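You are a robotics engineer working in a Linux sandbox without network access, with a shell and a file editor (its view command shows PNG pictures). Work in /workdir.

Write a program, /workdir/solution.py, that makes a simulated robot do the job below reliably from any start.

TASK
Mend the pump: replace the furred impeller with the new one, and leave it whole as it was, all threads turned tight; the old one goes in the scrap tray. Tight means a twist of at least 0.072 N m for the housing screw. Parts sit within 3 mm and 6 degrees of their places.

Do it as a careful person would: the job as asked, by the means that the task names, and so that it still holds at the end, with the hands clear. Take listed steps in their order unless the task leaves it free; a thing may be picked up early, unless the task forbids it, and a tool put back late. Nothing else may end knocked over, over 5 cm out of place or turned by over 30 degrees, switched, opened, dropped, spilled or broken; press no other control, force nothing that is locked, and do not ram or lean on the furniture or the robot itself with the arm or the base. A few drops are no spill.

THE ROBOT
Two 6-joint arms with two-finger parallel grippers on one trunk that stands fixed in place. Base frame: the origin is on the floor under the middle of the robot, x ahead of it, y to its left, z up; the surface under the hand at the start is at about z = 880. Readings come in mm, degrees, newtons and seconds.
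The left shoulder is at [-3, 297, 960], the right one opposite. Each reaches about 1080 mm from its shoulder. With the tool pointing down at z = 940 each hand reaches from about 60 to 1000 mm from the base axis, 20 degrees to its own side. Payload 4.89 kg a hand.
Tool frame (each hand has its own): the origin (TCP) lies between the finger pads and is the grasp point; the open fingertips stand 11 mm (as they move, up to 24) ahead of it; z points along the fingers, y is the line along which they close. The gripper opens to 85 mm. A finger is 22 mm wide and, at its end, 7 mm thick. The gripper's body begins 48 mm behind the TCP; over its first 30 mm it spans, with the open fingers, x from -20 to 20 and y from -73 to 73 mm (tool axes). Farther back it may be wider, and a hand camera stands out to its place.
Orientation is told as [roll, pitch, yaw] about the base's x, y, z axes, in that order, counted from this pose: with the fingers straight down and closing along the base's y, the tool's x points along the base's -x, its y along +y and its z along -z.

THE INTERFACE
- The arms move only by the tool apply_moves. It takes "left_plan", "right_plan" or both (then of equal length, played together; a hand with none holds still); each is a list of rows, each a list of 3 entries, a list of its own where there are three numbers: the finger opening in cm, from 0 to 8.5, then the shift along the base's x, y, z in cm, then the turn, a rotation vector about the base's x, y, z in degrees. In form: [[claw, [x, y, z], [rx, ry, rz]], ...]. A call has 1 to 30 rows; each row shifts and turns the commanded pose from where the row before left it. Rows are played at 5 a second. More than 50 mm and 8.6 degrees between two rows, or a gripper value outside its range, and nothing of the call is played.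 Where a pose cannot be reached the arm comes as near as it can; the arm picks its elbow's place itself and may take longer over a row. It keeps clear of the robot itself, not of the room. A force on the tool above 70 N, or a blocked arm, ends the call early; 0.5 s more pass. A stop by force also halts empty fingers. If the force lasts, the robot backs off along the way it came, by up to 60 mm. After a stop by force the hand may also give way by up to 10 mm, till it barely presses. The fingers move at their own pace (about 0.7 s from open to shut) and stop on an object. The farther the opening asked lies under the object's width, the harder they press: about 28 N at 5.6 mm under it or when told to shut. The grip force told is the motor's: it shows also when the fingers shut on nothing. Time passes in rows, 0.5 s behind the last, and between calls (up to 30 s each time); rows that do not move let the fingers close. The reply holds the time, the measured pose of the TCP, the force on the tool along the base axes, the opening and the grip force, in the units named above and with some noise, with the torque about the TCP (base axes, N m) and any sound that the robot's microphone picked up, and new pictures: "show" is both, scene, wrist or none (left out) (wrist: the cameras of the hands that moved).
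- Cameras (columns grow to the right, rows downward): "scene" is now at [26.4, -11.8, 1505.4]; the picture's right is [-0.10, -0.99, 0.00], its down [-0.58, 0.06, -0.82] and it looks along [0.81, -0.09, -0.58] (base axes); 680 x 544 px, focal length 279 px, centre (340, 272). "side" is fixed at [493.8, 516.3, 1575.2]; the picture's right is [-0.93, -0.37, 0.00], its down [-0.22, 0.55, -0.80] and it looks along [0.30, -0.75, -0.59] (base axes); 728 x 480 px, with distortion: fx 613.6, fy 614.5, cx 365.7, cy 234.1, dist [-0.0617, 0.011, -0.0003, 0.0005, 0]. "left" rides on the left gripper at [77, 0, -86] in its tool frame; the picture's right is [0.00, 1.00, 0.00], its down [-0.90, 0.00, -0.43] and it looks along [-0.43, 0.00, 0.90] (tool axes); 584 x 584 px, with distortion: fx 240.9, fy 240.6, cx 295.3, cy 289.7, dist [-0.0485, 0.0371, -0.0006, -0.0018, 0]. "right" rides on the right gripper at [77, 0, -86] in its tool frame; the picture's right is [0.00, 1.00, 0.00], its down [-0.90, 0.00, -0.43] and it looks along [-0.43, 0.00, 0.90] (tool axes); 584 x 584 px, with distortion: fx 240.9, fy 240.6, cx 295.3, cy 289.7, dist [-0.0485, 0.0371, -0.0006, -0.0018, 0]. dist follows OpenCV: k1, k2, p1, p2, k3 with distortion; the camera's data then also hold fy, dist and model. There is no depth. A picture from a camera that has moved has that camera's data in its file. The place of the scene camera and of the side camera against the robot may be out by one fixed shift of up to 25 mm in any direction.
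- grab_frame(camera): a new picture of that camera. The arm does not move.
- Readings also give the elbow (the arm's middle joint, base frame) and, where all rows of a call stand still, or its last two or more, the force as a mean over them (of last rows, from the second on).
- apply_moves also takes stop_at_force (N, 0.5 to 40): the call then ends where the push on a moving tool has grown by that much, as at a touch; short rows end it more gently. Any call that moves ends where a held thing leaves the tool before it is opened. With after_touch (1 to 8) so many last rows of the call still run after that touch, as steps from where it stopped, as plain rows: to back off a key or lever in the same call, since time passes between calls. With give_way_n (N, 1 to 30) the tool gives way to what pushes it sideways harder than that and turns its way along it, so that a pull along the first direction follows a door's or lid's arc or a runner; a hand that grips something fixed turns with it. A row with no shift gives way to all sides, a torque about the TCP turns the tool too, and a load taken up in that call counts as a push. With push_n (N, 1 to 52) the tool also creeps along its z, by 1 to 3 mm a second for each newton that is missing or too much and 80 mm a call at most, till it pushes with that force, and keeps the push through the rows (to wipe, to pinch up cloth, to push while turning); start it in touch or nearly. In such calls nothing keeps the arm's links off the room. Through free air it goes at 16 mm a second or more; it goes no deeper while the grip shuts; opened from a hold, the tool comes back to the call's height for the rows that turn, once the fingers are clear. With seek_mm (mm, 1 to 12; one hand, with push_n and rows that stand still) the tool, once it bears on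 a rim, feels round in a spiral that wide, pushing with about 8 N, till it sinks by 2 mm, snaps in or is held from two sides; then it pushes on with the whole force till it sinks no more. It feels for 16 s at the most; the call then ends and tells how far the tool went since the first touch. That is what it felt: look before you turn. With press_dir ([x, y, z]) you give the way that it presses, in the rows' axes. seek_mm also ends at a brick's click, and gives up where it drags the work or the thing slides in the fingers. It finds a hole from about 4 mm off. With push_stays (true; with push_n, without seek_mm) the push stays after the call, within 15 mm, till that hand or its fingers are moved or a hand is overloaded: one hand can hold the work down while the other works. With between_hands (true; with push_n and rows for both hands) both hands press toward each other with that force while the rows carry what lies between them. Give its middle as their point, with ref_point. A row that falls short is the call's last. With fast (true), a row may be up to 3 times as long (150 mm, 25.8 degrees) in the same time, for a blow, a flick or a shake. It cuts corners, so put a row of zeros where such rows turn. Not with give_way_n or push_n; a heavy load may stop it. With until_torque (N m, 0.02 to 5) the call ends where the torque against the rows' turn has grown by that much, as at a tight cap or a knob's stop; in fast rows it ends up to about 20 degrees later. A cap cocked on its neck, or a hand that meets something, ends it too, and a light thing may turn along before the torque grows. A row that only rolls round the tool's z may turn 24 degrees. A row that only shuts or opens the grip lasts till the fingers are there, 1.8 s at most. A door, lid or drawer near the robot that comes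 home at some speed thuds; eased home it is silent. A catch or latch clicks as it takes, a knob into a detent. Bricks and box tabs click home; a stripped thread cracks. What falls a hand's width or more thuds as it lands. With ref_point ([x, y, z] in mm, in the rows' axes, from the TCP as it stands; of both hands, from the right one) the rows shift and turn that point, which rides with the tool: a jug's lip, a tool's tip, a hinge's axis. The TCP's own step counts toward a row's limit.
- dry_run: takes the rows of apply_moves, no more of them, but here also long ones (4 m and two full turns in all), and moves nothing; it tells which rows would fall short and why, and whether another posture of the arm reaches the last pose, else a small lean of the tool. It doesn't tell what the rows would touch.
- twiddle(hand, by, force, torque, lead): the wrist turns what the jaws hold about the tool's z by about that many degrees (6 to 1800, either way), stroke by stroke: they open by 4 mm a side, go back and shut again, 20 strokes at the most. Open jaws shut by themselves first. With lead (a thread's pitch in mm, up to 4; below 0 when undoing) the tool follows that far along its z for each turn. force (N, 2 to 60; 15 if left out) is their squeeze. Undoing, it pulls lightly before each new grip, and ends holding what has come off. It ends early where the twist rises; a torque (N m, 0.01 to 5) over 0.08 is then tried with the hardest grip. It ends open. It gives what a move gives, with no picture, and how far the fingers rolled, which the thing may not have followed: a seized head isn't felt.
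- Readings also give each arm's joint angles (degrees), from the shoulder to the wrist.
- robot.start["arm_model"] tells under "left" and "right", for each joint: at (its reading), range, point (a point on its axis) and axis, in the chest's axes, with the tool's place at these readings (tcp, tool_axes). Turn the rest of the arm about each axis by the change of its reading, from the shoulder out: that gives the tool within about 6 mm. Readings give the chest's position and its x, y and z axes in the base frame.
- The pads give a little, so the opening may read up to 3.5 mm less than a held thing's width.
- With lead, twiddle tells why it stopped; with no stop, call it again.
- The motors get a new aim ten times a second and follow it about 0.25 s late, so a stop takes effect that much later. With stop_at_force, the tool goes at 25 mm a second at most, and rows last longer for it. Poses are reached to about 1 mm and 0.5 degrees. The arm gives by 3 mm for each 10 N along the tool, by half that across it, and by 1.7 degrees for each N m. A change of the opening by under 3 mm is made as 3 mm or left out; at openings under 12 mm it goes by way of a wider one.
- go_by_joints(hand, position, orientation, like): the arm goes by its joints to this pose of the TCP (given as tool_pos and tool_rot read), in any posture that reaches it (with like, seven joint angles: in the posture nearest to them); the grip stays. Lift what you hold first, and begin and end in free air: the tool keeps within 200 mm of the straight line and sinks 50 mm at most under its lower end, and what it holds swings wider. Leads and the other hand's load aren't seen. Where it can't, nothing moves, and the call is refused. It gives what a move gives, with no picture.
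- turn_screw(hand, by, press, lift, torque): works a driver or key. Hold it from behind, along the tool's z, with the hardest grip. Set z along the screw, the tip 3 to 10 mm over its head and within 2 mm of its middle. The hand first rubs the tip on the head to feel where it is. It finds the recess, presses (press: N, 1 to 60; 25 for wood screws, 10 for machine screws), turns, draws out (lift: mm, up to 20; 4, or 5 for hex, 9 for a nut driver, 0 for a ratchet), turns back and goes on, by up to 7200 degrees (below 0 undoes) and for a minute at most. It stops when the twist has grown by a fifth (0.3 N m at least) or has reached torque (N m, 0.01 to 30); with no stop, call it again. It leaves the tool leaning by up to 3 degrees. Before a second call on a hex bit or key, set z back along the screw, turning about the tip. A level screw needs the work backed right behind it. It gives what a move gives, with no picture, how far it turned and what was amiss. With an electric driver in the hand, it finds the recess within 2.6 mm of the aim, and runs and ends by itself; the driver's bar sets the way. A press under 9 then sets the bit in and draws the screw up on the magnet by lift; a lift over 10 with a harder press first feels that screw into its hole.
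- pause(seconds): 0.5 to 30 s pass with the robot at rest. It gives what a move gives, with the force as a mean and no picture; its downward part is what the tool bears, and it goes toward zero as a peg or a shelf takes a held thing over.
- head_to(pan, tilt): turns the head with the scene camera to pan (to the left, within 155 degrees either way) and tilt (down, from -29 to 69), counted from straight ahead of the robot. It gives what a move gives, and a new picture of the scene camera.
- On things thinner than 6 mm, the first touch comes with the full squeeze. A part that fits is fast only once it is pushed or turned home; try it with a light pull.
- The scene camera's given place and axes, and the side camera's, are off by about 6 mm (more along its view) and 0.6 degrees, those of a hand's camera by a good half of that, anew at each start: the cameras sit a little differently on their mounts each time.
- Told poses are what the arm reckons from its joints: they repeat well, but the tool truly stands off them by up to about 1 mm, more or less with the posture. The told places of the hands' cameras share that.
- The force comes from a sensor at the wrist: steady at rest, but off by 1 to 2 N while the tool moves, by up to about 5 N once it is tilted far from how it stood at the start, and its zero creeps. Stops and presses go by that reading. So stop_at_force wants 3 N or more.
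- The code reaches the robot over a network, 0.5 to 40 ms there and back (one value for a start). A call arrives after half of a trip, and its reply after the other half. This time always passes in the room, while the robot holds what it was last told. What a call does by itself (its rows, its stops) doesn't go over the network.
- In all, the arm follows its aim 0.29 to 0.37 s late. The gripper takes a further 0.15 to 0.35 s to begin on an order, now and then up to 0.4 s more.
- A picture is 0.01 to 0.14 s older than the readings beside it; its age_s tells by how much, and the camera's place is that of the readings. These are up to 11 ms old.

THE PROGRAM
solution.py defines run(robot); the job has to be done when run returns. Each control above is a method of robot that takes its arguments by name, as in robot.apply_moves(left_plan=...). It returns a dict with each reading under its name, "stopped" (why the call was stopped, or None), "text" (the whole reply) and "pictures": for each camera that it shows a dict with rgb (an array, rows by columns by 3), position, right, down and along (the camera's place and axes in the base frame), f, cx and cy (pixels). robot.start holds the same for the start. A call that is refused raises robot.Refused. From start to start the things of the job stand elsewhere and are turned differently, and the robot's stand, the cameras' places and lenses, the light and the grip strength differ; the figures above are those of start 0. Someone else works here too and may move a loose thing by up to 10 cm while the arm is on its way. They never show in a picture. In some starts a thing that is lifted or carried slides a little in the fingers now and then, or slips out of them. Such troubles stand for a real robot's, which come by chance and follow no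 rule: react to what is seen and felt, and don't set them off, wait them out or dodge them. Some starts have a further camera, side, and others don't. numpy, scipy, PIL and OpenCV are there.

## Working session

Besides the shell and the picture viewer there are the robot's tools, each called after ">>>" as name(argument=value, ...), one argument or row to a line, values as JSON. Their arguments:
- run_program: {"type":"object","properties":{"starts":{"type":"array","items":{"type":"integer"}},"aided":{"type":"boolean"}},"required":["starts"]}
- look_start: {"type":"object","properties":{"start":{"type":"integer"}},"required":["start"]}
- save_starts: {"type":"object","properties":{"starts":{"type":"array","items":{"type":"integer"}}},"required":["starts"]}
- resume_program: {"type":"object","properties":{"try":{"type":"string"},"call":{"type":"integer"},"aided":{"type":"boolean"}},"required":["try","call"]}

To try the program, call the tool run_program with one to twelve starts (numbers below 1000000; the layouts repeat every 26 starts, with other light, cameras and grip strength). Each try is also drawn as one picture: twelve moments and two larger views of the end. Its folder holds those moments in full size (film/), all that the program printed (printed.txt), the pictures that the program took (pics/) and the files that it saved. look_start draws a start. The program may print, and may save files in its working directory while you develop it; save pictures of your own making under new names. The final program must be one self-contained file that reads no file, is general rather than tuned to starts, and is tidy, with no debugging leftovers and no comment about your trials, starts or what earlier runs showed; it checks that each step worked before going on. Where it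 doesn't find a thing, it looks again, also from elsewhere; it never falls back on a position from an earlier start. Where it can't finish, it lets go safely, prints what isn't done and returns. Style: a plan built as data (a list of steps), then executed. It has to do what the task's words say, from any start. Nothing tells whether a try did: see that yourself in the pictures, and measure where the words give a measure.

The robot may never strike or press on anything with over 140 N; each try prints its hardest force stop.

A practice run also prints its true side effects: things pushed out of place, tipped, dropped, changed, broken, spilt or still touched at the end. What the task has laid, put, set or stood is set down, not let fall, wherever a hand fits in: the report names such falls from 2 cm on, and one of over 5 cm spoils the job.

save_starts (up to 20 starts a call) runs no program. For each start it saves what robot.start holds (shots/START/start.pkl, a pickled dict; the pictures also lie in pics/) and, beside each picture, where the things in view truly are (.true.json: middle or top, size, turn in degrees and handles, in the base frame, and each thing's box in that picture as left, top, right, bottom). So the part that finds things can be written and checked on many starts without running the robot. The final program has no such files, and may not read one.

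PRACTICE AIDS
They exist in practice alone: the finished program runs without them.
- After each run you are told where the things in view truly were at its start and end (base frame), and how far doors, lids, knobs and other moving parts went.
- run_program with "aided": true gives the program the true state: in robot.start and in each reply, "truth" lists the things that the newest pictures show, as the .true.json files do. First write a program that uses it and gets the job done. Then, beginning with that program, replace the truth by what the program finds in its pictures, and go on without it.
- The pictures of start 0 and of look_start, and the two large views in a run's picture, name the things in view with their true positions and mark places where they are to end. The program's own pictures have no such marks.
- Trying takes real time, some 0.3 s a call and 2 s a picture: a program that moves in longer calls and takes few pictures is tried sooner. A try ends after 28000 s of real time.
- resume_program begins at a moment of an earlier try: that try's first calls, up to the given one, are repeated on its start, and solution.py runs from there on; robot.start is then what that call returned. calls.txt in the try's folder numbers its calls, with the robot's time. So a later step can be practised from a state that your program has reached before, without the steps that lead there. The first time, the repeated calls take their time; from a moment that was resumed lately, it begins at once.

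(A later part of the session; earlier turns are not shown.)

>>> run_program(
  starts=[112,113,114,115,116,117,118,119,120,121,122,123],
  aided=true,
)

```text
start 112: the program ran to its end; ended at 456 s after 192 calls; force stops 0; side effects: drainpump housing is still touched; drainpump driver is still touched; picture: runs/036_start112/film.png
truly, at the start (base frame, mm): new impeller middle [753.0, -221.0, 903.0], turned 61.0 degrees; strainer middle [795.0, -70.0, 981.0], turned -90.0 degrees; pump housing middle [786.0, -70.0, 998.0], turned -90.0 degrees; housing screw middle [795.0, -22.0, 957.0], turned -90.0 degrees; housing screw middle [795.0, -118.0, 957.0], turned -90.0 degrees; furred impeller middle [795.0, -70.0, 969.0], turned -90.0 degrees; drainpump scrap top [805.0, 120.0, 894.0], turned -90.0 degrees; scrap tray middle [805.0, 120.0, 904.0], turned -90.0 degrees; pump motor middle [795.0, -70.0, 934.0], turned -90.0 degrees
truly, at the end (base frame, mm): new impeller middle [753.0, -221.0, 903.0], turned 61.0 degrees; strainer middle [795.0, -71.0, 981.0], turned -90.0 degrees; pump housing middle [786.0, -71.0, 1003.0], turned -91.0 degrees; housing screw middle [795.0, -22.0, 963.0], turned 75.0 degrees; housing screw middle [795.0, -119.0, 962.0], turned 79.0 degrees; furred impeller middle [795.0, -71.0, 969.0], turned -90.0 degrees; drainpump scrap top [805.0, 120.0, 894.0], turned -90.0 degrees; cross screwdriver middle [786.0, 447.0, 969.0], turned 89.0 degrees; pump motor middle [795.0, -71.0, 934.0], turned -90.0 degrees; drain pump job board middle [805.0, -70.0, 893.0], turned -90.0 degrees; scrap tray middle [805.0, 120.0, 904.0], turned -90.0 degrees; drain pump leaflet middle [1057.0, 20.0, 1013.0], turned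 -87.0 degrees; bag sealer timer dial middle [1068.0, 550.0, 912.0], turned to -80.0 degrees (shut -80.0, open 80.0); tickets drawer middle [804.0, 250.0, 698.0], slid to 0.0 (shut 0.0, open 390.0); washed stamp middle [950.0, -410.0, 915.0], turned -90.0 degrees; bag sealer arm middle [1120.0, 657.0, 1039.0], turned to -0.0 degrees (shut 0.0, open 18.0)
truly, parts that move: ticket printer power switch turns from 0 (shut) to 24 (open) degrees: -0 at the start, -0 to -0 on the way, -0 at the end; ticket printer print key slides from 0 (shut) to 3 (open) mm: -0 at the start, -0 to -0 on the way, -0 at the end; tickets drawer slides from 0 (shut) to 390 (open) mm: 0 at the start, 0 to 0 on the way, 0 at the end; bag sealer timer dial turns from -80 (shut) to 80 (open) degrees: -80 at the start, -80 to -80 on the way, -80 at the end; bag sealer arm turns from 0 (shut) to 18 (open) degrees: -0 at the start, -0 to -0 on the way, -0 at the end
[ WARN:0@997.477] global loadsave.cpp:1063 imwrite_ Unsupported depth image for selected encoder is fallbacked to CV_8U.
Done: the pump has its new impeller and both screws are tight.

start 113: the program ran to its end; ended at 456 s after 191 calls; force stops 0; side effects: drainpump housing is still touched; drainpump driver is still touched; picture: runs/036_start113/film.png
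truly, at the start (base frame, mm): new impeller middle [775.0, -150.0, 903.0], turned -90.0 degrees; strainer middle [795.0, -20.0, 981.0], turned -90.0 degrees; pump housing middle [786.0, -20.0, 998.0], turned -90.0 degrees; housing screw middle [795.0, 28.0, 957.0], turned -90.0 degrees; housing screw middle [795.0, -68.0, 957.0], turned -90.0 degrees; drainpump scrap top [841.0, 103.0, 894.0], turned -180.0 degrees; pump motor middle [795.0, -20.0, 934.0], turned -90.0 degrees
truly, at the end (base frame, mm): new impeller middle [775.0, -150.0, 903.0], turned -90.0 degrees; strainer middle [796.0, -20.0, 981.0], turned -90.0 degrees; pump housing middle [787.0, -21.0, 1003.0], turned -91.0 degrees; housing screw middle [796.0, 28.0, 963.0], turned 77.0 degrees; housing screw middle [796.0, -69.0, 962.0], turned 71.0 degrees; drainpump scrap top [841.0, 103.0, 894.0], turned -180.0 degrees; cross screwdriver middle [786.0, 495.0, 970.0], turned 90.0 degrees; pump motor middle [796.0, -21.0, 934.0], turned -90.0 degrees; drain pump job board middle [805.0, -20.0, 893.0], turned -90.0 degrees; scrap tray middle [841.0, 103.0, 904.0], turned -180.0 degrees; drain pump leaflet middle [1060.0, 94.0, 1013.0], turned -94.0 degrees; bag sealer timer dial middle [1068.0, 600.0, 912.0], turned to -80.0 degrees (shut -80.0, open 80.0); tickets drawer middle [804.0, 300.0, 698.0], slid to 0.0 (shut 0.0, open 390.0); washed stamp middle [950.0, -360.0, 915.0], turned -90.0 degrees; bag sealer arm middle [1120.0, 707.0, 1039.0], turned to -0.0 degrees (shut 0.0, open 18.0); ticket printer power switch middle [1104.0, -300.0, 944.0], turned to -0.0 degrees (shut 0.0, open 24.0)
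truly, parts that move: ticket printer power switch turns from 0 (shut) to 24 (open) degrees: -0 at the start, -0 to -0 on the way, -0 at the end; ticket printer print key slides from 0 (shut) to 3 (open) mm: -0 at the start, -0 to -0 on the way, -0 at the end; ticket printer lid turns from 0 (shut) to 95 (open) degrees: -0 at the start, -0 to -0 on the way, -0 at the end; tickets drawer slides from 0 (shut) to 390 (open) mm: 0 at the start, 0 to 0 on the way, 0 at the end; bag sealer timer dial turns from -80 (shut) to 80 (open) degrees: -80 at the start, -80 to -80 on the way, -80 at the end; bag sealer arm turns from 0 (shut) to 18 (open) degrees: -0 at the start, -0 to -0 on the way, -0 at the end
[ WARN:0@979.947] global loadsave.cpp:1063 imwrite_ Unsupported depth image for selected encoder is fallbacked to CV_8U.
Done: the pump has its new impeller and both screws are tight.

start 114: the program ran to its end; ended at 456 s after 191 calls; force stops 0; side effects: drainpump housing is still touched; picture: runs/036_start114/film.png
truly, at the start (base frame, mm): new impeller middle [713.0, -114.0, 902.0], turned -176.0 degrees; pump housing middle [786.0, 30.0, 998.0], turned -90.0 degrees; housing screw middle [795.0, -18.0, 957.0], turned -90.0 degrees; drainpump scrap top [805.0, 220.0, 894.0], turned -90.0 degrees
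truly, at the end (base frame, mm): new impeller middle [713.0, -114.0, 902.0], turned -176.0 degrees; pump housing middle [786.0, 30.0, 1004.0], turned -91.0 degrees; housing screw middle [800.0, 74.0, 964.0], turned 67.0 degrees; housing screw middle [795.0, -19.0, 963.0], turned 51.0 degrees; drainpump scrap top [805.0, 220.0, 894.0], turned -90.0 degrees; pump motor middle [795.0, 29.0, 934.0], turned -91.0 degrees; drain pump job board middle [805.0, 29.0, 893.0], turned -90.0 degrees; cross screwdriver middle [858.0, -147.0, 905.0], turned -91.0 degrees; scrap tray middle [805.0, 220.0, 904.0], turned -90.0 degrees; drain pump leaflet middle [1058.0, 142.0, 1013.0], turned -88.0 degrees; washed stamp middle [950.0, -310.0, 915.0], turned -90.0 degrees; ticket printer power switch middle [1104.0, -250.0, 944.0], turned to -0.0 degrees (shut 0.0, open 24.0)
truly, parts that move: ticket printer power switch turns from 0 (shut) to 24 (open) degrees: -0 at the start, -0 to -0 on the way, -0 at the end; ticket printer print key slides from 0 (shut) to 3 (open) mm: -0 at the start, -0 to -0 on the way, -0 at the end; ticket printer lid turns from 0 (shut) to 95 (open) degrees: -0 at the start, -0 to -0 on the way, -0 at the end; tickets drawer slides from 0 (shut) to 390 (open) mm: 0 at the start, 0 to 0 on the way, 0 at the end
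[ WARN:0@992.821] global loadsave.cpp:1063 imwrite_ Unsupported depth image for selected encoder is fallbacked to CV_8U.
Done: the pump has its new impeller and both screws are tight.

start 115: the program ran to its end; ended at 460 s after 195 calls; force stops 0; side effects: drainpump housing is still touched; drainpump driver is still touched; picture: runs/036_start115/film.png
truly, at the start (base frame, mm): new impeller middle [846.0, -224.0, 903.0], turned -169.0 degrees; pump housing middle [836.0, -120.0, 998.0], turned -90.0 degrees; housing screw middle [845.0, -168.0, 957.0], turned -90.0 degrees; drainpump scrap top [855.0, 70.0, 894.0], turned -90.0 degrees; scrap tray middle [855.0, 70.0, 904.0], turned -90.0 degrees
truly, at the end (base frame, mm): new impeller middle [846.0, -224.0, 903.0], turned -169.0 degrees; pump housing middle [836.0, -120.0, 1004.0], turned -90.0 degrees; housing screw middle [845.0, -72.0, 962.0], turned 63.0 degrees; housing screw middle [845.0, -168.0, 963.0], turned 149.0 degrees; drainpump scrap top [855.0, 70.0, 894.0], turned -90.0 degrees; cross screwdriver middle [835.0, 396.0, 968.0], turned 90.0 degrees; pump motor middle [845.0, -120.0, 934.0], turned -90.0 degrees; drain pump job board middle [855.0, -120.0, 893.0], turned -90.0 degrees; scrap tray middle [855.0, 70.0, 904.0], turned -90.0 degrees; drain pump leaflet middle [1095.0, -45.0, 1013.0], turned -89.0 degrees; bag sealer timer dial middle [1118.0, 500.0, 912.0], turned to -80.0 degrees (shut -80.0, open 80.0); tickets drawer middle [854.0, 200.0, 698.0], slid to 0.0 (shut 0.0, open 390.0); washed stamp middle [1000.0, -460.0, 915.0], turned -90.0 degrees; bag sealer arm middle [1170.0, 607.0, 1039.0], turned to -0.0 degrees (shut 0.0, open 18.0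); ticket printer power switch middle [1155.0, -400.0, 944.0], turned to -0.0 degrees (shut 0.0, open 24.0); bag sealer middle [1170.0, 650.0, 930.0], turned 0.0 degrees
truly, parts that move: ticket printer power switch turns from 0 (shut) to 24 (open) degrees: -0 at the start, -0 to -0 on the way, -0 at the end; ticket printer print key slides from 0 (shut) to 3 (open) mm: -0 at the start, -0 to -0 on the way, -0 at the end; ticket printer lid turns from 0 (shut) to 95 (open) degrees: -0 at the start, -0 to -0 on the way, -0 at the end; tickets drawer slides from 0 (shut) to 390 (open) mm: 0 at the start, 0 to 0 on the way, 0 at the end; bag sealer timer dial turns from -80 (shut) to 80 (open) degrees: -80 at the start, -80 to -80 on the way, -80 at the end; bag sealer arm turns from 0 (shut) to 18 (open) degrees: -0 at the start, -0 to -0 on the way, -0 at the end
[ WARN:0@981.035] global loadsave.cpp:1063 imwrite_ Unsupported depth image for selected encoder is fallbacked to CV_8U.
Done: the pump has its new impeller and both screws are tight.

start 116: the program ran to its end; ended at 447 s after 194 calls; force stops 0; side effects: drainpump housing is still touched; drainpump driver is still touched; picture: runs/036_start116/film.png
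truly, at the start (base frame, mm): new impeller middle [714.0, -249.0, 902.0], turned 111.0 degrees; strainer middle [795.0, -120.0, 981.0], turned -90.0 degrees; pump housing middle [786.0, -120.0, 998.0], turned -90.0 degrees; housing screw middle [795.0, -72.0, 957.0], turned -90.0 degrees; housing screw middle [795.0, -168.0, 957.0], turned -90.0 degrees; drainpump scrap top [805.0, 70.0, 894.0], turned -90.0 degrees; scrap tray middle [805.0, 70.0, 904.0], turned -90.0 degrees; pump motor middle [795.0, -120.0, 934.0], turned -90.0 degrees
truly, at the end (base frame, mm): new impeller middle [714.0, -249.0, 902.0], turned 111.0 degrees; strainer middle [795.0, -119.0, 981.0], turned -90.0 degrees; pump housing middle [786.0, -121.0, 1004.0], turned -90.0 degrees; housing screw middle [795.0, -72.0, 963.0], turned 57.0 degrees; housing screw middle [796.0, -168.0, 962.0], turned 64.0 degrees; drainpump scrap top [805.0, 70.0, 894.0], turned -90.0 degrees; cross screwdriver middle [784.0, 395.0, 968.0], turned 90.0 degrees; pump motor middle [795.0, -120.0, 934.0], turned -90.0 degrees; drain pump job board middle [805.0, -120.0, 893.0], turned -90.0 degrees; scrap tray middle [805.0, 70.0, 904.0], turned -90.0 degrees; drain pump leaflet middle [1068.0, -36.0, 1013.0], turned -89.0 degrees; bag sealer timer dial middle [1068.0, 500.0, 912.0], turned to -80.0 degrees (shut -80.0, open 80.0); tickets drawer middle [804.0, 200.0, 698.0], slid to 0.0 (shut 0.0, open 390.0); washed stamp middle [950.0, -460.0, 915.0], turned -90.0 degrees; bag sealer arm middle [1120.0, 607.0, 1039.0], turned to -0.0 degrees (shut 0.0, open 18.0); ticket printer power switch middle [1104.0, -400.0, 944.0], turned to -0.0 degrees (shut 0.0, open 24.0)
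truly, parts that move: ticket printer power switch turns from 0 (shut) to 24 (open) degrees: -0 at the start, -0 to -0 on the way, -0 at the end; ticket printer print key slides from 0 (shut) to 3 (open) mm: -0 at the start, -0 to -0 on the way, -0 at the end; ticket printer lid turns from 0 (shut) to 95 (open) degrees: -0 at the start, -0 to -0 on the way, -0 at the end; tickets drawer slides from 0 (shut) to 390 (open) mm: 0 at the start, 0 to 0 on the way, 0 at the end; bag sealer timer dial turns from -80 (shut) to 80 (open) degrees: -80 at the start, -80 to -80 on the way, -80 at the end; bag sealer arm turns from 0 (shut) to 18 (open) degrees: -0 at the start, -0 to -0 on the way, -0 at the end
[ WARN:0@947.169] global loadsave.cpp:1063 imwrite_ Unsupported depth image for selected encoder is fallbacked to CV_8U.
Done: the pump has its new impeller and both screws are tight.

start 117: the program ran to its end; ended at 469 s after 197 calls; force stops 0; side effects: drainpump housing is still touched; drainpump driver is still touched; picture: runs/036_start117/film.png
truly, at the start (base frame, mm): new impeller middle [755.0, -185.0, 903.0], turned 51.0 degrees; strainer middle [795.0, -20.0, 981.0], turned -90.0 degrees; pump housing middle [786.0, -20.0, 998.0], turned -90.0 degrees; housing screw middle [795.0, 28.0, 957.0], turned -90.0 degrees; housing screw middle [795.0, -68.0, 957.0], turned -90.0 degrees; drainpump scrap top [805.0, 170.0, 894.0], turned -90.0 degrees; pump motor middle [795.0, -20.0, 934.0], turned -90.0 degrees; cross screwdriver middle [855.0, -195.0, 905.0], turned -90.0 degrees
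truly, at the end (base frame, mm): new impeller middle [755.0, -185.0, 903.0], turned 51.0 degrees; strainer middle [795.0, -20.0, 981.0], turned -90.0 degrees; pump housing middle [786.0, -20.0, 1003.0], turned -91.0 degrees; housing screw middle [796.0, 27.0, 962.0], turned 46.0 degrees; housing screw middle [795.0, -69.0, 962.0], turned 71.0 degrees; drainpump scrap top [805.0, 170.0, 894.0], turned -90.0 degrees; cross screwdriver middle [786.0, 496.0, 969.0], turned 90.0 degrees; pump motor middle [795.0, -20.0, 934.0], turned -90.0 degrees; drain pump job board middle [805.0, -20.0, 893.0], turned -90.0 degrees; scrap tray middle [805.0, 170.0, 904.0], turned -90.0 degrees; drain pump leaflet middle [1048.0, 65.0, 1013.0], turned -92.0 degrees; tickets drawer middle [804.0, 300.0, 698.0], slid to 0.0 (shut 0.0, open 390.0); washed stamp middle [950.0, -360.0, 915.0], turned -90.0 degrees; bag sealer arm middle [1120.0, 707.0, 1039.0], turned to -0.0 degrees (shut 0.0, open 18.0); ticket printer power switch middle [1104.0, -300.0, 944.0], turned to -0.0 degrees (shut 0.0, open 24.0); bag sealer middle [1120.0, 750.0, 930.0], turned 0.0 degrees
truly, parts that move: ticket printer power switch turns from 0 (shut) to 24 (open) degrees: -0 at the start, -0 to -0 on the way, -0 at the end; ticket printer lid turns from 0 (shut) to 95 (open) degrees: -0 at the start, -0 to -0 on the way, -0 at the end; tickets drawer slides from 0 (shut) to 390 (open) mm: 0 at the start, 0 to 0 on the way, 0 at the end; bag sealer timer dial turns from -80 (shut) to 80 (open) degrees: -80 at the start, -80 to -80 on the way, -80 at the end; bag sealer arm turns from 0 (shut) to 18 (open) degrees: -0 at the start, -0 to -0 on the way, -0 at the end
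[ WARN:0@973.509] global loadsave.cpp:1063 imwrite_ Unsupported depth image for selected encoder is fallbacked to CV_8U.
Done: the pump has its new impeller and both screws are tight.

start 118: the program ran to its end; ended at 442 s after 189 calls; force stops 0; side effects: drainpump housing is still touched; picture: runs/036_start118/film.png
truly, at the start (base frame, mm): new impeller middle [746.0, -79.0, 903.0], turned -141.0 degrees; strainer middle [795.0, 30.0, 981.0], turned -90.0 degrees; pump housing middle [786.0, 30.0, 998.0], turned -90.0 degrees; housing screw middle [795.0, 78.0, 957.0], turned -90.0 degrees; housing screw middle [795.0, -18.0, 957.0], turned -90.0 degrees; drainpump scrap top [805.0, 220.0, 894.0], turned -90.0 degrees
truly, at the end (base frame, mm): new impeller middle [746.0, -79.0, 903.0], turned -141.0 degrees; strainer middle [795.0, 29.0, 981.0], turned -91.0 degrees; pump housing middle [786.0, 30.0, 1003.0], turned -91.0 degrees; housing screw middle [796.0, 78.0, 962.0], turned 0.0 degrees; housing screw middle [795.0, -18.0, 962.0], turned 34.0 degrees; drainpump scrap top [805.0, 220.0, 894.0], turned -90.0 degrees; pump motor middle [795.0, 30.0, 934.0], turned -91.0 degrees; drain pump job board middle [805.0, 30.0, 893.0], turned -90.0 degrees; cross screwdriver middle [853.0, -145.0, 905.0], turned -90.0 degrees; scrap tray middle [805.0, 220.0, 904.0], turned -90.0 degrees; drain pump leaflet middle [1066.0, 100.0, 1013.0], turned -96.0 degrees; washed stamp middle [950.0, -310.0, 915.0], turned -90.0 degrees; ticket printer power switch middle [1104.0, -250.0, 944.0], turned to -0.0 degrees (shut 0.0, open 24.0)
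truly, parts that move: ticket printer power switch turns from 0 (shut) to 24 (open) degrees: -0 at the start, -0 to -0 on the way, -0 at the end; ticket printer print key slides from 0 (shut) to 3 (open) mm: -0 at the start, -0 to -0 on the way, -0 at the end; ticket printer lid turns from 0 (shut) to 95 (open) degrees: -0 at the start, -0 to -0 on the way, -0 at the end; tickets drawer slides from 0 (shut) to 390 (open) mm: 0 at the start, 0 to 0 on the way, 0 at the end
[ WARN:0@945.976] global loadsave.cpp:1063 imwrite_ Unsupported depth image for selected encoder is fallbacked to CV_8U.
Done: the pump has its new impeller and both screws are tight.

start 119: the program ran to its end; ended at 468 s after 194 calls; force stops 0; side effects: drainpump housing is still touched; drainpump driver is still touched; picture: runs/036_start119/film.png
truly, at the start (base frame, mm): new impeller middle [775.0, -150.0, 903.0], turned -90.0 degrees; pump housing middle [786.0, -20.0, 998.0], turned -90.0 degrees; housing screw middle [795.0, -68.0, 957.0], turned -90.0 degrees; drainpump scrap top [805.0, 170.0, 894.0], turned -90.0 degrees
truly, at the end (base frame, mm): new impeller middle [775.0, -150.0, 903.0], turned -90.0 degrees; pump housing middle [786.0, -19.0, 1003.0], turned -90.0 degrees; housing screw middle [795.0, 28.0, 962.0], turned 69.0 degrees; housing screw middle [795.0, -68.0, 962.0], turned 74.0 degrees; drainpump scrap top [805.0, 170.0, 894.0], turned -90.0 degrees; cross screwdriver middle [785.0, 496.0, 968.0], turned 90.0 degrees; pump motor middle [795.0, -20.0, 934.0], turned -90.0 degrees; drain pump job board middle [805.0, -20.0, 893.0], turned -90.0 degrees; scrap tray middle [805.0, 170.0, 904.0], turned -90.0 degrees; drain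 pump leaflet middle [1065.0, 58.0, 1013.0], turned -83.0 degrees; bag sealer timer dial middle [1068.0, 600.0, 912.0], turned to -80.0 degrees (shut -80.0, open 80.0); tickets drawer middle [804.0, 300.0, 698.0], slid to 0.0 (shut 0.0, open 390.0); washed stamp middle [950.0, -360.0, 915.0], turned -90.0 degrees; bag sealer arm middle [1120.0, 707.0, 1039.0], turned to -0.0 degrees (shut 0.0, open 18.0); ticket printer power switch middle [1104.0, -300.0, 944.0], turned to -0.0 degrees (shut 0.0, open 24.0); bag sealer middle [1120.0, 750.0, 930.0], turned 0.0 degrees
truly, parts that move: ticket printer power switch turns from 0 (shut) to 24 (open) degrees: -0 at the start, -0 to -0 on the way, -0 at the end; ticket printer print key slides from 0 (shut) to 3 (open) mm: -0 at the start, -0 to -0 on the way, -0 at the end; ticket printer lid turns from 0 (shut) to 95 (open) degrees: -0 at the start, -0 to -0 on the way, -0 at the end; tickets drawer slides from 0 (shut) to 390 (open) mm: 0 at the start, 0 to 0 on the way, 0 at the end; bag sealer timer dial turns from -80 (shut) to 80 (open) degrees: -80 at the start, -80 to -80 on the way, -80 at the end; bag sealer arm turns from 0 (shut) to 18 (open) degrees: -0 at the start, -0 to -0 on the way, -0 at the end
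[ WARN:0@965.422] global loadsave.cpp:1063 imwrite_ Unsupported depth image for selected encoder is fallbacked to CV_8U.
Done: the pump has its new impeller and both screws are tight.

start 120: the program ran to its end; ended at 588 s after 274 calls; force stops 0; side effects: none; picture: runs/036_start120/film.png
truly, at the start (base frame, mm): new impeller middle [712.0, -97.0, 901.0], turned 9.0 degrees; pump housing middle [786.0, 30.0, 998.0], turned -90.0 degrees; housing screw middle [795.0, 78.0, 957.0], turned -90.0 degrees; drainpump scrap top [793.0, 168.0, 894.0], turned -96.0 degrees; pump motor middle [795.0, 30.0, 934.0], turned -90.0 degrees; cross screwdriver middle [855.0, -145.0, 905.0], turned -90.0 degrees; drain pump job board middle [805.0, 30.0, 893.0], turned -90.0 degrees
truly, at the end (base frame, mm): new impeller middle [712.0, -97.0, 901.0], turned 9.0 degrees; strainer middle [795.0, 30.0, 981.0], turned -90.0 degrees; pump housing middle [786.0, 29.0, 998.0], turned -90.0 degrees; housing screw middle [794.0, 78.0, 962.0], turned -157.0 degrees; housing screw middle [795.0, -18.0, 962.0], turned -174.0 degrees; drainpump scrap top [793.0, 168.0, 894.0], turned -96.0 degrees; scrap tray middle [793.0, 168.0, 904.0], turned -96.0 degrees; cross screwdriver middle [854.0, -145.0, 905.0], turned -91.0 degrees; washed stamp middle [950.0, -310.0, 915.0], turned -90.0 degrees
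truly, parts that move: ticket printer power switch turns from 0 (shut) to 24 (open) degrees: -0 at the start, -0 to -0 on the way, -0 at the end; ticket printer print key slides from 0 (shut) to 3 (open) mm: -0 at the start, -0 to -0 on the way, -0 at the end; ticket printer lid turns from 0 (shut) to 95 (open) degrees: -0 at the start, -0 to -0 on the way, -0 at the end
[ WARN:0@969.051] global loadsave.cpp:1063 imwrite_ Unsupported depth image for selected encoder is fallbacked to CV_8U.
Trying to take off the housing: the housing does not come free.
Trying to take off the housing: the housing does not come free.
Not done: take off the housing; cycles.

start 121: the program ran to its end; ended at 448 s after 192 calls; force stops 0; side effects: drainpump housing is still touched; drainpump driver is still touched; picture: runs/036_start121/film.png
truly, at the start (base frame, mm): new impeller middle [737.0, -286.0, 903.0], turned -107.0 degrees; strainer middle [795.0, -120.0, 981.0], turned -90.0 degrees; pump housing middle [786.0, -120.0, 998.0], turned -90.0 degrees; housing screw middle [795.0, -72.0, 957.0], turned -90.0 degrees; housing screw middle [795.0, -168.0, 957.0], turned -90.0 degrees; drainpump scrap top [805.0, 70.0, 894.0], turned -90.0 degrees; pump motor middle [795.0, -120.0, 934.0], turned -90.0 degrees
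truly, at the end (base frame, mm): new impeller middle [737.0, -286.0, 903.0], turned -107.0 degrees; strainer middle [796.0, -120.0, 981.0], turned -90.0 degrees; pump housing middle [787.0, -120.0, 1003.0], turned -91.0 degrees; housing screw middle [796.0, -72.0, 962.0], turned 65.0 degrees; housing screw middle [796.0, -168.0, 962.0], turned 64.0 degrees; drainpump scrap top [805.0, 70.0, 894.0], turned -90.0 degrees; cross screwdriver middle [785.0, 397.0, 969.0], turned 90.0 degrees; pump motor middle [796.0, -120.0, 934.0], turned -90.0 degrees; drain pump job board middle [805.0, -120.0, 893.0], turned -90.0 degrees; scrap tray middle [805.0, 70.0, 904.0], turned -90.0 degrees; drain pump leaflet middle [1063.0, -46.0, 1013.0], turned -95.0 degrees; tickets drawer middle [804.0, 200.0, 698.0], slid to 0.0 (shut 0.0, open 390.0); washed stamp middle [950.0, -460.0, 915.0], turned -90.0 degrees; bag sealer arm middle [1120.0, 607.0, 1039.0], turned to -0.0 degrees (shut 0.0, open 18.0); bag sealer middle [1120.0, 650.0, 930.0], turned 0.0 degrees
truly, parts that move: ticket printer power switch turns from 0 (shut) to 24 (open) degrees: -0 at the start, -0 to -0 on the way, -0 at the end; ticket printer lid turns from 0 (shut) to 95 (open) degrees: -0 at the start, -0 to -0 on the way, -0 at the end; tickets drawer slides from 0 (shut) to 390 (open) mm: 0 at the start, 0 to 0 on the way, 0 at the end; bag sealer timer dial turns from -80 (shut) to 80 (open) degrees: -80 at the start, -80 to -80 on the way, -80 at the end; bag sealer arm turns from 0 (shut) to 18 (open) degrees: -0 at the start, -0 to -0 on the way, -0 at the end
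[ WARN:0@950.904] global loadsave.cpp:1063 imwrite_ Unsupported depth image for selected encoder is fallbacked to CV_8U.
Done: the pump has its new impeller and both screws are tight.

start 122: the program ran to its end; ended at 459 s after 203 calls; force stops 0; side effects: drainpump housing is still touched; picture: runs/036_start122/film.png
truly, at the start (base frame, mm): new impeller middle [751.0, -79.0, 903.0], turned -169.0 degrees; strainer middle [795.0, 30.0, 981.0], turned -90.0 degrees; pump housing middle [786.0, 30.0, 998.0], turned -90.0 degrees; housing screw middle [795.0, 78.0, 957.0], turned -90.0 degrees; housing screw middle [795.0, -18.0, 957.0], turned -90.0 degrees; drainpump scrap top [805.0, 220.0, 894.0], turned -90.0 degrees; scrap tray middle [805.0, 220.0, 904.0], turned -90.0 degrees
truly, at the end (base frame, mm): new impeller middle [751.0, -79.0, 903.0], turned -169.0 degrees; strainer middle [795.0, 30.0, 981.0], turned -90.0 degrees; pump housing middle [786.0, 30.0, 1003.0], turned -91.0 degrees; housing screw middle [795.0, 78.0, 962.0], turned 39.0 degrees; housing screw middle [795.0, -18.0, 962.0], turned 35.0 degrees; drainpump scrap top [805.0, 220.0, 894.0], turned -90.0 degrees; pump motor middle [795.0, 30.0, 934.0], turned -90.0 degrees; drain pump job board middle [805.0, 30.0, 893.0], turned -90.0 degrees; cross screwdriver middle [851.0, -146.0, 905.0], turned -90.0 degrees; scrap tray middle [805.0, 220.0, 904.0], turned -90.0 degrees; drain pump leaflet middle [1062.0, 114.0, 1013.0], turned -89.0 degrees; washed stamp middle [950.0, -310.0, 915.0], turned -90.0 degrees; ticket printer power switch middle [1104.0, -250.0, 944.0], turned to -0.0 degrees (shut 0.0, open 24.0)
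truly, parts that move: ticket printer power switch turns from 0 (shut) to 24 (open) degrees: -0 at the start, -0 to -0 on the way, -0 at the end; ticket printer print key slides from 0 (shut) to 3 (open) mm: -0 at the start, -0 to -0 on the way, -0 at the end; ticket printer lid turns from 0 (shut) to 95 (open) degrees: -0 at the start, -0 to -0 on the way, -0 at the end; tickets drawer slides from 0 (shut) to 390 (open) mm: 0 at the start, 0 to 0 on the way, 0 at the end
[ WARN:0@1003.739] global loadsave.cpp:1063 imwrite_ Unsupported depth image for selected encoder is fallbacked to CV_8U.
Done: the pump has its new impeller and both screws are tight.

start 123: the program ran to its end; ended at 629 s after 285 calls; force stops 0; side effects: drainpump housing is still touched; drainpump driver is still touched; picture: runs/036_start123/film.png
truly, at the start (base frame, mm): new impeller middle [775.0, -150.0, 903.0], turned -90.0 degrees; strainer middle [795.0, -20.0, 981.0], turned -90.0 degrees; pump housing middle [786.0, -20.0, 998.0], turned -90.0 degrees; housing screw middle [795.0, 28.0, 957.0], turned -90.0 degrees; housing screw middle [795.0, -68.0, 957.0], turned -90.0 degrees; furred impeller middle [795.0, -20.0, 969.0], turned -90.0 degrees; drainpump scrap top [805.0, 170.0, 894.0], turned -90.0 degrees; scrap tray middle [805.0, 170.0, 904.0], turned -90.0 degrees; pump motor middle [795.0, -20.0, 934.0], turned -90.0 degrees
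truly, at the end (base frame, mm): new impeller middle [775.0, -150.0, 903.0], turned -90.0 degrees; strainer middle [795.0, -20.0, 981.0], turned -89.0 degrees; pump housing middle [786.0, -20.0, 1004.0], turned -90.0 degrees; housing screw middle [792.0, 26.0, 964.0], turned 149.0 degrees; housing screw middle [796.0, -68.0, 962.0], turned -55.0 degrees; furred impeller middle [795.0, -20.0, 969.0], turned -90.0 degrees; drainpump scrap top [805.0, 170.0, 894.0], turned -90.0 degrees; cross screwdriver middle [783.0, 496.0, 969.0], turned 92.0 degrees; pump motor middle [795.0, -20.0, 934.0], turned -89.0 degrees; drain pump job board middle [805.0, -20.0, 893.0], turned -90.0 degrees; scrap tray middle [805.0, 170.0, 904.0], turned -90.0 degrees; drain pump leaflet middle [1055.0, 91.0, 1013.0], turned -91.0 degrees; bag sealer timer dial middle [1068.0, 600.0, 912.0], turned to -80.0 degrees (shut -80.0, open 80.0); tickets drawer middle [804.0, 300.0, 698.0], slid to 0.0 (shut 0.0, open 390.0); washed stamp middle [950.0, -360.0, 915.0], turned -90.0 degrees; bag sealer arm middle [1120.0, 707.0, 1039.0], turned to -0.0 degrees (shut 0.0, open 18.0)
truly, parts that move: ticket printer power switch turns from 0 (shut) to 24 (open) degrees: -0 at the start, -0 to -0 on the way, -0 at the end; ticket printer print key slides from 0 (shut) to 3 (open) mm: -0 at the start, -0 to -0 on the way, -0 at the end; tickets drawer slides from 0 (shut) to 390 (open) mm: 0 at the start, 0 to 0 on the way, 0 at the end; bag sealer timer dial turns from -80 (shut) to 80 (open) degrees: -80 at the start, -80 to -80 on the way, -80 at the end; bag sealer arm turns from 0 (shut) to 18 (open) degrees: -0 at the start, -0 to -0 on the way, -0 at the end
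[ WARN:0@987.918] global loadsave.cpp:1063 imwrite_ Unsupported depth image for selected encoder is fallbacked to CV_8U.
Trying to take off the housing: the housing does not come free.
Done: the pump has its new impeller and both screws are tight.
```

```bash
cd /workdir; for s in 112 113 114 115 116 117 118 119 120 121 122 123; do echo "== $s"; grep -E "SCAN|TRIAL|pins|CAUGHT|TROUBLE|heights|STOP" runs/036_start$s/log.txt | grep -v "STOP.*touch" | cut -c1-230; done | grep -v "  STOP" | head -120
```

```text
== 112
heights [ 7.13  7.76  8.34  9.02  9.65 10.44 10.92 11.45 11.61 11.45]
heights [ 7.13  7.53  8.44  8.83  9.33  9.93 10.73 11.14 11.34 11.23]
      pins 0 [-0.4   0.36 10.  ] 2.48 -0.31 [-0.9  3.   0.1]
TRIAL 0 [-0.  0.  0.] ok  [([795.0, -70.0], -90.0)]
CAUGHT
== 113
heights [ 8.12  8.44  9.03  9.75 10.17 10.63 11.27 12.03 11.9  12.04]
heights [ 7.71  8.31  8.9   9.4  10.1  10.7  11.3  11.9  12.1  12.02]
      pins 0 [-0.71  0.83  9.  ] 2.8 -0.3 [-1.1  2.7  0. ]
TRIAL 0 [ 0. -0.  0.] ok  [([796.0, -21.0], -90.0)]
CAUGHT
== 114
heights [ 7.48  7.97  8.54  8.98  9.77 10.41 10.93 11.5  11.77 11.72]
heights [ 7.34  7.96  8.58  9.05  9.78 10.26 10.95 11.37 11.55 11.68]
      pins 0 [0.3  0.89 8.9 ] 2.89 -0.19 [ 0.4  2.7 -1. ]
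TRIAL 0 [ 0. -0. -0.] ok  [([795.0, 29.0], -90.0)]
CAUGHT
== 115
heights [ 7.36  7.86  8.47  8.99  9.66 10.21 10.83 11.44 11.54 11.58]
heights [ 7.39  7.76  8.19  9.1   9.5  10.1  10.88 11.32 11.21]
      pins 1 [-0.09  0.47  9.4 ] 2.35 -0.36 [ 0.1  2.6 -1.4]
TRIAL 0 [ 0. -0. -0.] ok  [([845.0, -120.0], -89.0)]
CAUGHT
== 116
heights [ 7.3   8.13  8.42  9.12  9.62 10.22 10.93 11.62 11.43 11.61]
heights [ 7.31  8.02  8.82  9.01  9.51 10.2  10.9  11.2  11.6  11.51]
      pins 0 [0.02 0.42 9.5 ] 2.55 -0.33 [-0.1  3.  -0.4]
TRIAL 0 [ 0. -0. -0.] ok  [([795.0, -120.0], -90.0)]
CAUGHT
== 117
heights [ 7.69  8.11  8.67  9.22  9.61 10.29 11.07 11.57 11.68 11.6 ]
heights [ 7.22  7.92  8.42  9.22  9.63 10.02 10.93 11.52 11.63 11.63]
      pins 1 [-0.36  1.02  9.  ] 1.95 -0.41 [-1.1  3.1  0.9]
TRIAL 0 [-0.  0.  0.] ok  [([795.0, -21.0], -90.0)]
CAUGHT
== 118
heights [ 7.16  7.84  8.52  9.01  9.59 10.09 10.64 11.34 11.52 11.38]
heights [ 6.94  7.63  8.13  8.84  9.55 10.04 10.64 11.24 11.24 11.25]
      pins 0 [0.31 0.76 8.8 ] 2.86 -0.3 [0.6 2.  0. ]
TRIAL 0 [0. 0. 0.] ok  [([795.0, 29.0], -90.0)]
CAUGHT
== 119
heights [ 7.59  8.17  8.65  9.16  9.62 10.26 10.83 11.54 11.46 11.48]
heights [ 7.37  7.88  8.5   8.89  9.48 10.19 10.67 11.39 11.58 11.37]
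      pins 1 [0.12 0.89 9.  ] 2.61 -0.39 [ 0.3  2.  -1.6]
TRIAL 0 [ 0.  0. -0.] ok  [([795.0, -20.0], -90.0)]
CAUGHT
== 120
heights [ 7.45  8.24  8.73  9.23  9.75 10.37 11.01 11.57 11.54 11.74]
heights [ 7.29  7.89  8.49  9.09  9.59 10.39 10.91 11.38 11.61 11.8 ]
TROUBLE the housing does not come free t 387.3
heights [11.81 11.74 12.06]
heights [11.99 11.52 11.82]
TROUBLE the housing does not come free t 579.4
== 121
heights [ 8.09  8.59  9.19  9.5  10.29 10.69 11.39 11.89 11.99 12.1 ]
heights [ 7.61  8.29  8.9   9.49 10.29 10.79 11.29 11.69 12.09 11.99]
      pins 0 [-0.21  0.7   9.2 ] 2.37 -0.56 [0.1 2.8 0.1]
TRIAL 0 [ 0. -0. -0.] ok  [([795.0, -120.0], -89.0)]
CAUGHT
== 122
heights [ 7.11  7.76  8.43  8.88  9.47 10.18 10.62 11.34 11.48 11.43]
heights [ 7.03  7.51  8.01  8.81  9.41  9.91 10.71 11.21 11.31 11.31]
      pins 1 [0.01 0.39 9.2 ] 3.02 -0.15 [0.4 2.7 0. ]
TRIAL 0 [-0. -0.  0.] ok  [([795.0, 30.0], -90.0)]
CAUGHT
== 123
heights [ 8.02  8.18  8.71  9.5   9.84 10.64 11.19 11.68 11.92 11.65]
heights [ 7.44  8.05  8.72  9.13  9.62 10.42 10.92 11.43 11.62 11.52]
TROUBLE the housing does not come free t 409.0
heights [11.88 11.91 11.95]
heights [11.88 11.99 12.08]
      pins 0 [-0.03  0.46  9.3 ] 2.75 -0.34 [-1.7  2.3 -1. ]
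TRIAL 0 [ 0.  0. -0.] [([792.0, 26.0, 964.0], 2), ([796.0, -68.0, 962.0], 0)]  [([795.0, -20.0], -89.0)]
```

```bash
cd /workdir && grep -n "STEP take off the housing" runs/036_start120/log.txt; awk '/STEP take off the housing/{f=1} f{print}' runs/036_start120/log.txt | cut -c1-260 | head -60
```

```text
174:STEP take off the housing t 324.8
268:STEP take off the housing t 516.8
STEP take off the housing t 324.8
  pic 33 left
      in hand screwdriver jump 1.29 [-0.32 -0.    0.01] [-1.29 -0.    0.01] 0.0 pad -2.91 0.56
closing -179.9
grip t 346.0 right [775.7, -109.2, 1037.5] [0.1, -45.0, 90.0] F [-0.2, -1.7, 1.6] T [0.04, 0.1, 0.14] op 27.3 33.8 J 71.0 -89.5 
taken [-86.36  -0.     5.3 ] [118.14  -0.     5.65]
roll 0.02
   STOP right 358.6 stopped in row 8 (right hand): the force on the tool changed by as much as was asked; the commanded pose now lies on the row's line, as far along as t
  pic 34 right
      fit screwdriver [858.23 -41.41 906.61] -1.1 93.1 share 0.89 colour 1.0
  pic 35 left
place housing [-135.   62.  -10.]
  pic 36 left
      fit housing [795.07  29.87 955.51] 0.7 0.0 share 0.8 colour 1.0
grip for housing 5 0 8.0
  pic 37 left
      fit housing [795.09  29.88 955.33] 0.6 0.1 share 0.78 colour 1.0
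      fit housing [795.16  29.88 955.41] 0.6 0.0 share 0.78 colour 1.0
    T pump housing [786.0, 30.0, 998.0] -89.0 0 [956.0, 1040.0]
    T housing screw [795.0, 78.0, 962.0] 109.0 0 [954.0, 970.0]
    T housing screw [796.0, -18.0, 962.0] 38.0 0 [954.0, 970.0]
grip t 382.7 left [794.1, 30.3, 1041.0] [-0.1, -5.2, -28.1] F [-0.1, -0.2, 0.9] T [-0.01, 0.01, -0.03] op 31.5 33.4 J 41.1 -9.7 
   STOP left 384.0 stopped in row 4 (left hand): the force on the tool changed by as much as was asked; the commanded pose now lies on the row's line, as far along as th
   STOP left 385.2 stopped in row 4 (left hand): the force on the tool changed by as much as was asked; the commanded pose now lies on the row's line, as far along as th
TROUBLE the housing does not come free t 387.3
    T new impeller [712.0, -97.0, 901.0] 9.0 21 [879.0, 924.0]
    T strainer [795.0, 30.0, 981.0] -89.0 0 [956.0, 1006.0]
    T pump housing [786.0, 30.0, 998.0] -90.0 0 [956.0, 1040.0]
    T housing screw [795.0, 78.0, 962.0] 109.0 0 [954.0, 970.0]
    T housing screw [796.0, -18.0, 962.0] 38.0 0 [954.0, 970.0]
    T drainpump scrap None -96.0 None None
    T pump motor [795.0, 30.0, 934.0] -89.0 0 [890.0, 978.0]
    T drain pump job board [805.0, 30.0, 893.0] -90.0 0 [880.0, 906.0]
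    T scrap tray [793.0, 168.0, 904.0] -96.0 0 [890.0, 918.0]
    T cross screwdriver [857.0, -145.0, 905.0] -91.0 0 [890.0, 921.0]
    T drain pump leaflet [1068.0, 147.0, 1013.0] -88.0 0 [880.0, 1145.0]
    T washed stamp [950.0, -310.0, 915.0] -90.0 0 [880.0, 950.0]
    T ticket printer power switch [1104.0, -250.0, 944.0] None None None
STEP undo the first screw t 392.4
  pic 38 right
      fit screwdriver [858.26 -41.27 906.97] -1.0 93.1 share 0.86 colour 1.0
  pic 39 right
      fit screwdriver [858.11 -41.24 906.77] -1.0 93.0 share 0.82 colour 1.0
    T cross screwdriver [857.0, -145.0, 905.0] -91.0 0 [890.0, 921.0]
grip t 409.8 right [856.8, -128.1, 914.7] [-0.1, -2.6, 88.8] F [-1.0, -0.1, 0.2] T [0.02, -0.07, 0.03] op 27.3 33.4 J 43.5 -78.5 
  pic 40 right
  pic 41 left
held right [-86.7   0.5  10.3] [117.77  -1.06  13.22] moved [-0.3  -1.06 -0.22] 0.59
closing -89.4
   STOP left 427.0 stopped in row 6 (left hand): the force on the tool changed by as much as was asked; the commanded pose now lies on the row's line, as far along as th
grip t 429.6 left [775.5, -81.5, 1059.8] [-43.7, 0.1, 0.7] F [0.3, 1.9, -0.4] T [0.04, 0.13, -0.08] op 28.8 34.1 J 55.2 21.7 
taken [  0.21   0.   -49.8 ] [  0.4   0.  154.7]
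  pic 42 left
      in hand screwdriver jump 0.57 [-0.03  0.   -0.  ] [-0.57 -0.   -0.  ] 0.0 pad -0.14 0.56
      pump [ 0.38 -0.19  0.  ] -0.02 0.84 tip [  0.4   0.  155.2]
  pic 43 left
      in hand screwdriver jump 0.35 [-0.35 -0.    0.  ] [-0.07  0.    0.  ] 0.0 pad 0.11 0.64
      pump [-0.22 -0.17  0.  ] 0.22 0.89 tip [  0.4   0.  155.2]
   STOP left 448.8 stopped in row 8 (left hand): the force on the tool changed by as much as was asked; the commanded pose now lies on the row's line, as far along as th
contact [ -0.14 -47.78  12.02]
```

```bash
cd /workdir && awk '/STEP take off the housing/{f=1} f{print}' runs/036_start123/log.txt | cut -c1-260 | grep -v "pic \|fit \|pump \[" | head -36; for s in 112 113 114 115 116 117 118 119 121 122; do echo == $s; awk '/STEP take off the housing/{f=1} /STEP cycles/{f=0} f{print}' runs/036_start$s/log.txt | grep STOP | cut -c1-200; done
```

```text
STEP take off the housing t 357.9
      in hand screwdriver jump 1.04 [-1.04  0.   -0.  ] [0.02 0.   0.01] 0.0 pad 0.45 0.51
closing 0.44
grip t 379.1 left [776.1, 118.5, 1038.2] [0.2, -44.4, -90.8] F [0.7, 0.3, 0.9] T [0.1, 0.1, -0.13] op 27.2 25.7 J 70.7 -91.1 
taken [-85.68  -0.     5.3 ] [118.82  -0.     6.37]
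place housing [-135.   60.  -10.]
grip for housing 5 0 8.0
    T pump housing [786.0, -20.0, 998.0] -89.0 0 [956.0, 1040.0]
    T housing screw [794.0, 28.0, 962.0] 81.0 0 [954.0, 970.0]
    T housing screw [796.0, -68.0, 962.0] 145.0 0 [954.0, 970.0]
grip t 404.2 right [793.7, -20.2, 1040.1] [-0.3, -4.8, 28.1] F [0.9, -0.3, -0.2] T [0.01, 0.08, 0.03] op 31.5 25.8 J 38.8 -8.9 
   STOP right 405.5 stopped in row 4 (right hand): the force on the tool changed by as much as was asked; the commanded pose now lies on the row's line, as far along as t
   STOP right 406.6 stopped in row 3 (right hand): the force on the tool changed by as much as was asked; the commanded pose now lies on the row's line, as far along as t
TROUBLE the housing does not come free t 409.0
    T new impeller [775.0, -150.0, 903.0] -90.0 0 [890.0, 917.0]
    T strainer [795.0, -20.0, 981.0] -89.0 0 [956.0, 1006.0]
    T pump housing [786.0, -20.0, 998.0] -89.0 0 [956.0, 1040.0]
    T housing screw [795.0, 28.0, 962.0] 81.0 0 [954.0, 970.0]
    T housing screw [796.0, -68.0, 962.0] 145.0 0 [954.0, 970.0]
    T furred impeller [795.0, -20.0, 969.0] -90.0 0 [956.0, 983.0]
    T drainpump scrap None -90.0 None None
    T cross screwdriver [784.0, 497.0, 968.0] 91.0 159 [941.0, 996.0]
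    T pump motor [795.0, -20.0, 934.0] -89.0 0 [890.0, 978.0]
    T drain pump job board [805.0, -20.0, 893.0] -90.0 0 [880.0, 906.0]
    T scrap tray [805.0, 170.0, 904.0] -90.0 0 [890.0, 918.0]
    T drain pump leaflet [1055.0, 91.0, 1013.0] -91.0 0 [880.0, 1145.0]
    T bag sealer timer dial [1068.0, 600.0, 912.0] None None None
    T tickets drawer [804.0, 300.0, 698.0] None None None
    T washed stamp [950.0, -360.0, 915.0] -90.0 0 [880.0, 950.0]
    T bag sealer arm [1120.0, 707.0, 1039.0] None None None
STEP undo the first screw t 414.5
held left [-85.53   0.31   6.07] [118.97  -0.17   7.55] moved [ 0.15 -0.17  1.18] 0.51
closing -89.85
   STOP right 434.6 stopped in row 6 (right hand): the force on the tool changed by as much as was asked; the commanded pose now lies on the row's line, as far along as t
grip t 437.0 right [775.6, 89.3, 1058.7] [45.3, -0.2, -0.2] F [1.7, -1.4, 1.3] T [0.05, 0.18, 0.31] op 29.3 25.1 J 55.3 21.7 
taken [ -0.35  -0.   -49.23] [  0.63  -0.   155.27]
== 112
   STOP right 408.4 stopped in row 28 (right hand): the force on the tool changed by as much as was asked; the commanded pose now lies on the row's line, as far along as 
== 113
   STOP right 408.5 stopped in row 28 (right hand): the force on the tool changed by as much as was asked; the commanded pose now lies on the row's line, as far along as 
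== 114
   STOP right 363.6 stopped in row 8 (right hand): the force on the tool changed by as much as was asked; the commanded pose now lies on the row's line, as far along as t
   STOP left 408.4 stopped in row 28 (left hand): the force on the tool changed by as much as was asked; the commanded pose now lies on the row's line, as far along as t
== 115
   STOP right 407.0 stopped in row 28 (right hand): the force on the tool changed by as much as was asked; the commanded pose now lies on the row's line, as far along as 
== 116
   STOP right 401.6 stopped in row 28 (right hand): the force on the tool changed by as much as was asked; the commanded pose now lies on the row's line, as far along as 
== 117
   STOP right 415.7 stopped in row 28 (right hand): the force on the tool changed by as much as was asked; the commanded pose now lies on the row's line, as far along as 
== 118
   STOP right 352.7 stopped in row 8 (right hand): the force on the tool changed by as much as was asked; the commanded pose now lies on the row's line, as far along as t
   STOP left 396.1 stopped in row 28 (left hand): the force on the tool changed by as much as was asked; the commanded pose now lies on the row's line, as far along as t
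== 119
   STOP right 413.5 stopped in row 28 (right hand): the force on the tool changed by as much as was asked; the commanded pose now lies on the row's line, as far along as 
== 121
   STOP right 401.9 stopped in row 28 (right hand): the force on the tool changed by as much as was asked; the commanded pose now lies on the row's line, as far along as 
== 122
   STOP right 363.4 stopped in row 8 (right hand): the force on the tool changed by as much as was asked; the commanded pose now lies on the row's line, as far along as t
   STOP left 407.0 stopped in row 28 (left hand): the force on the tool changed by as much as was asked; the commanded pose now lies on the row's line, as far along as t
```

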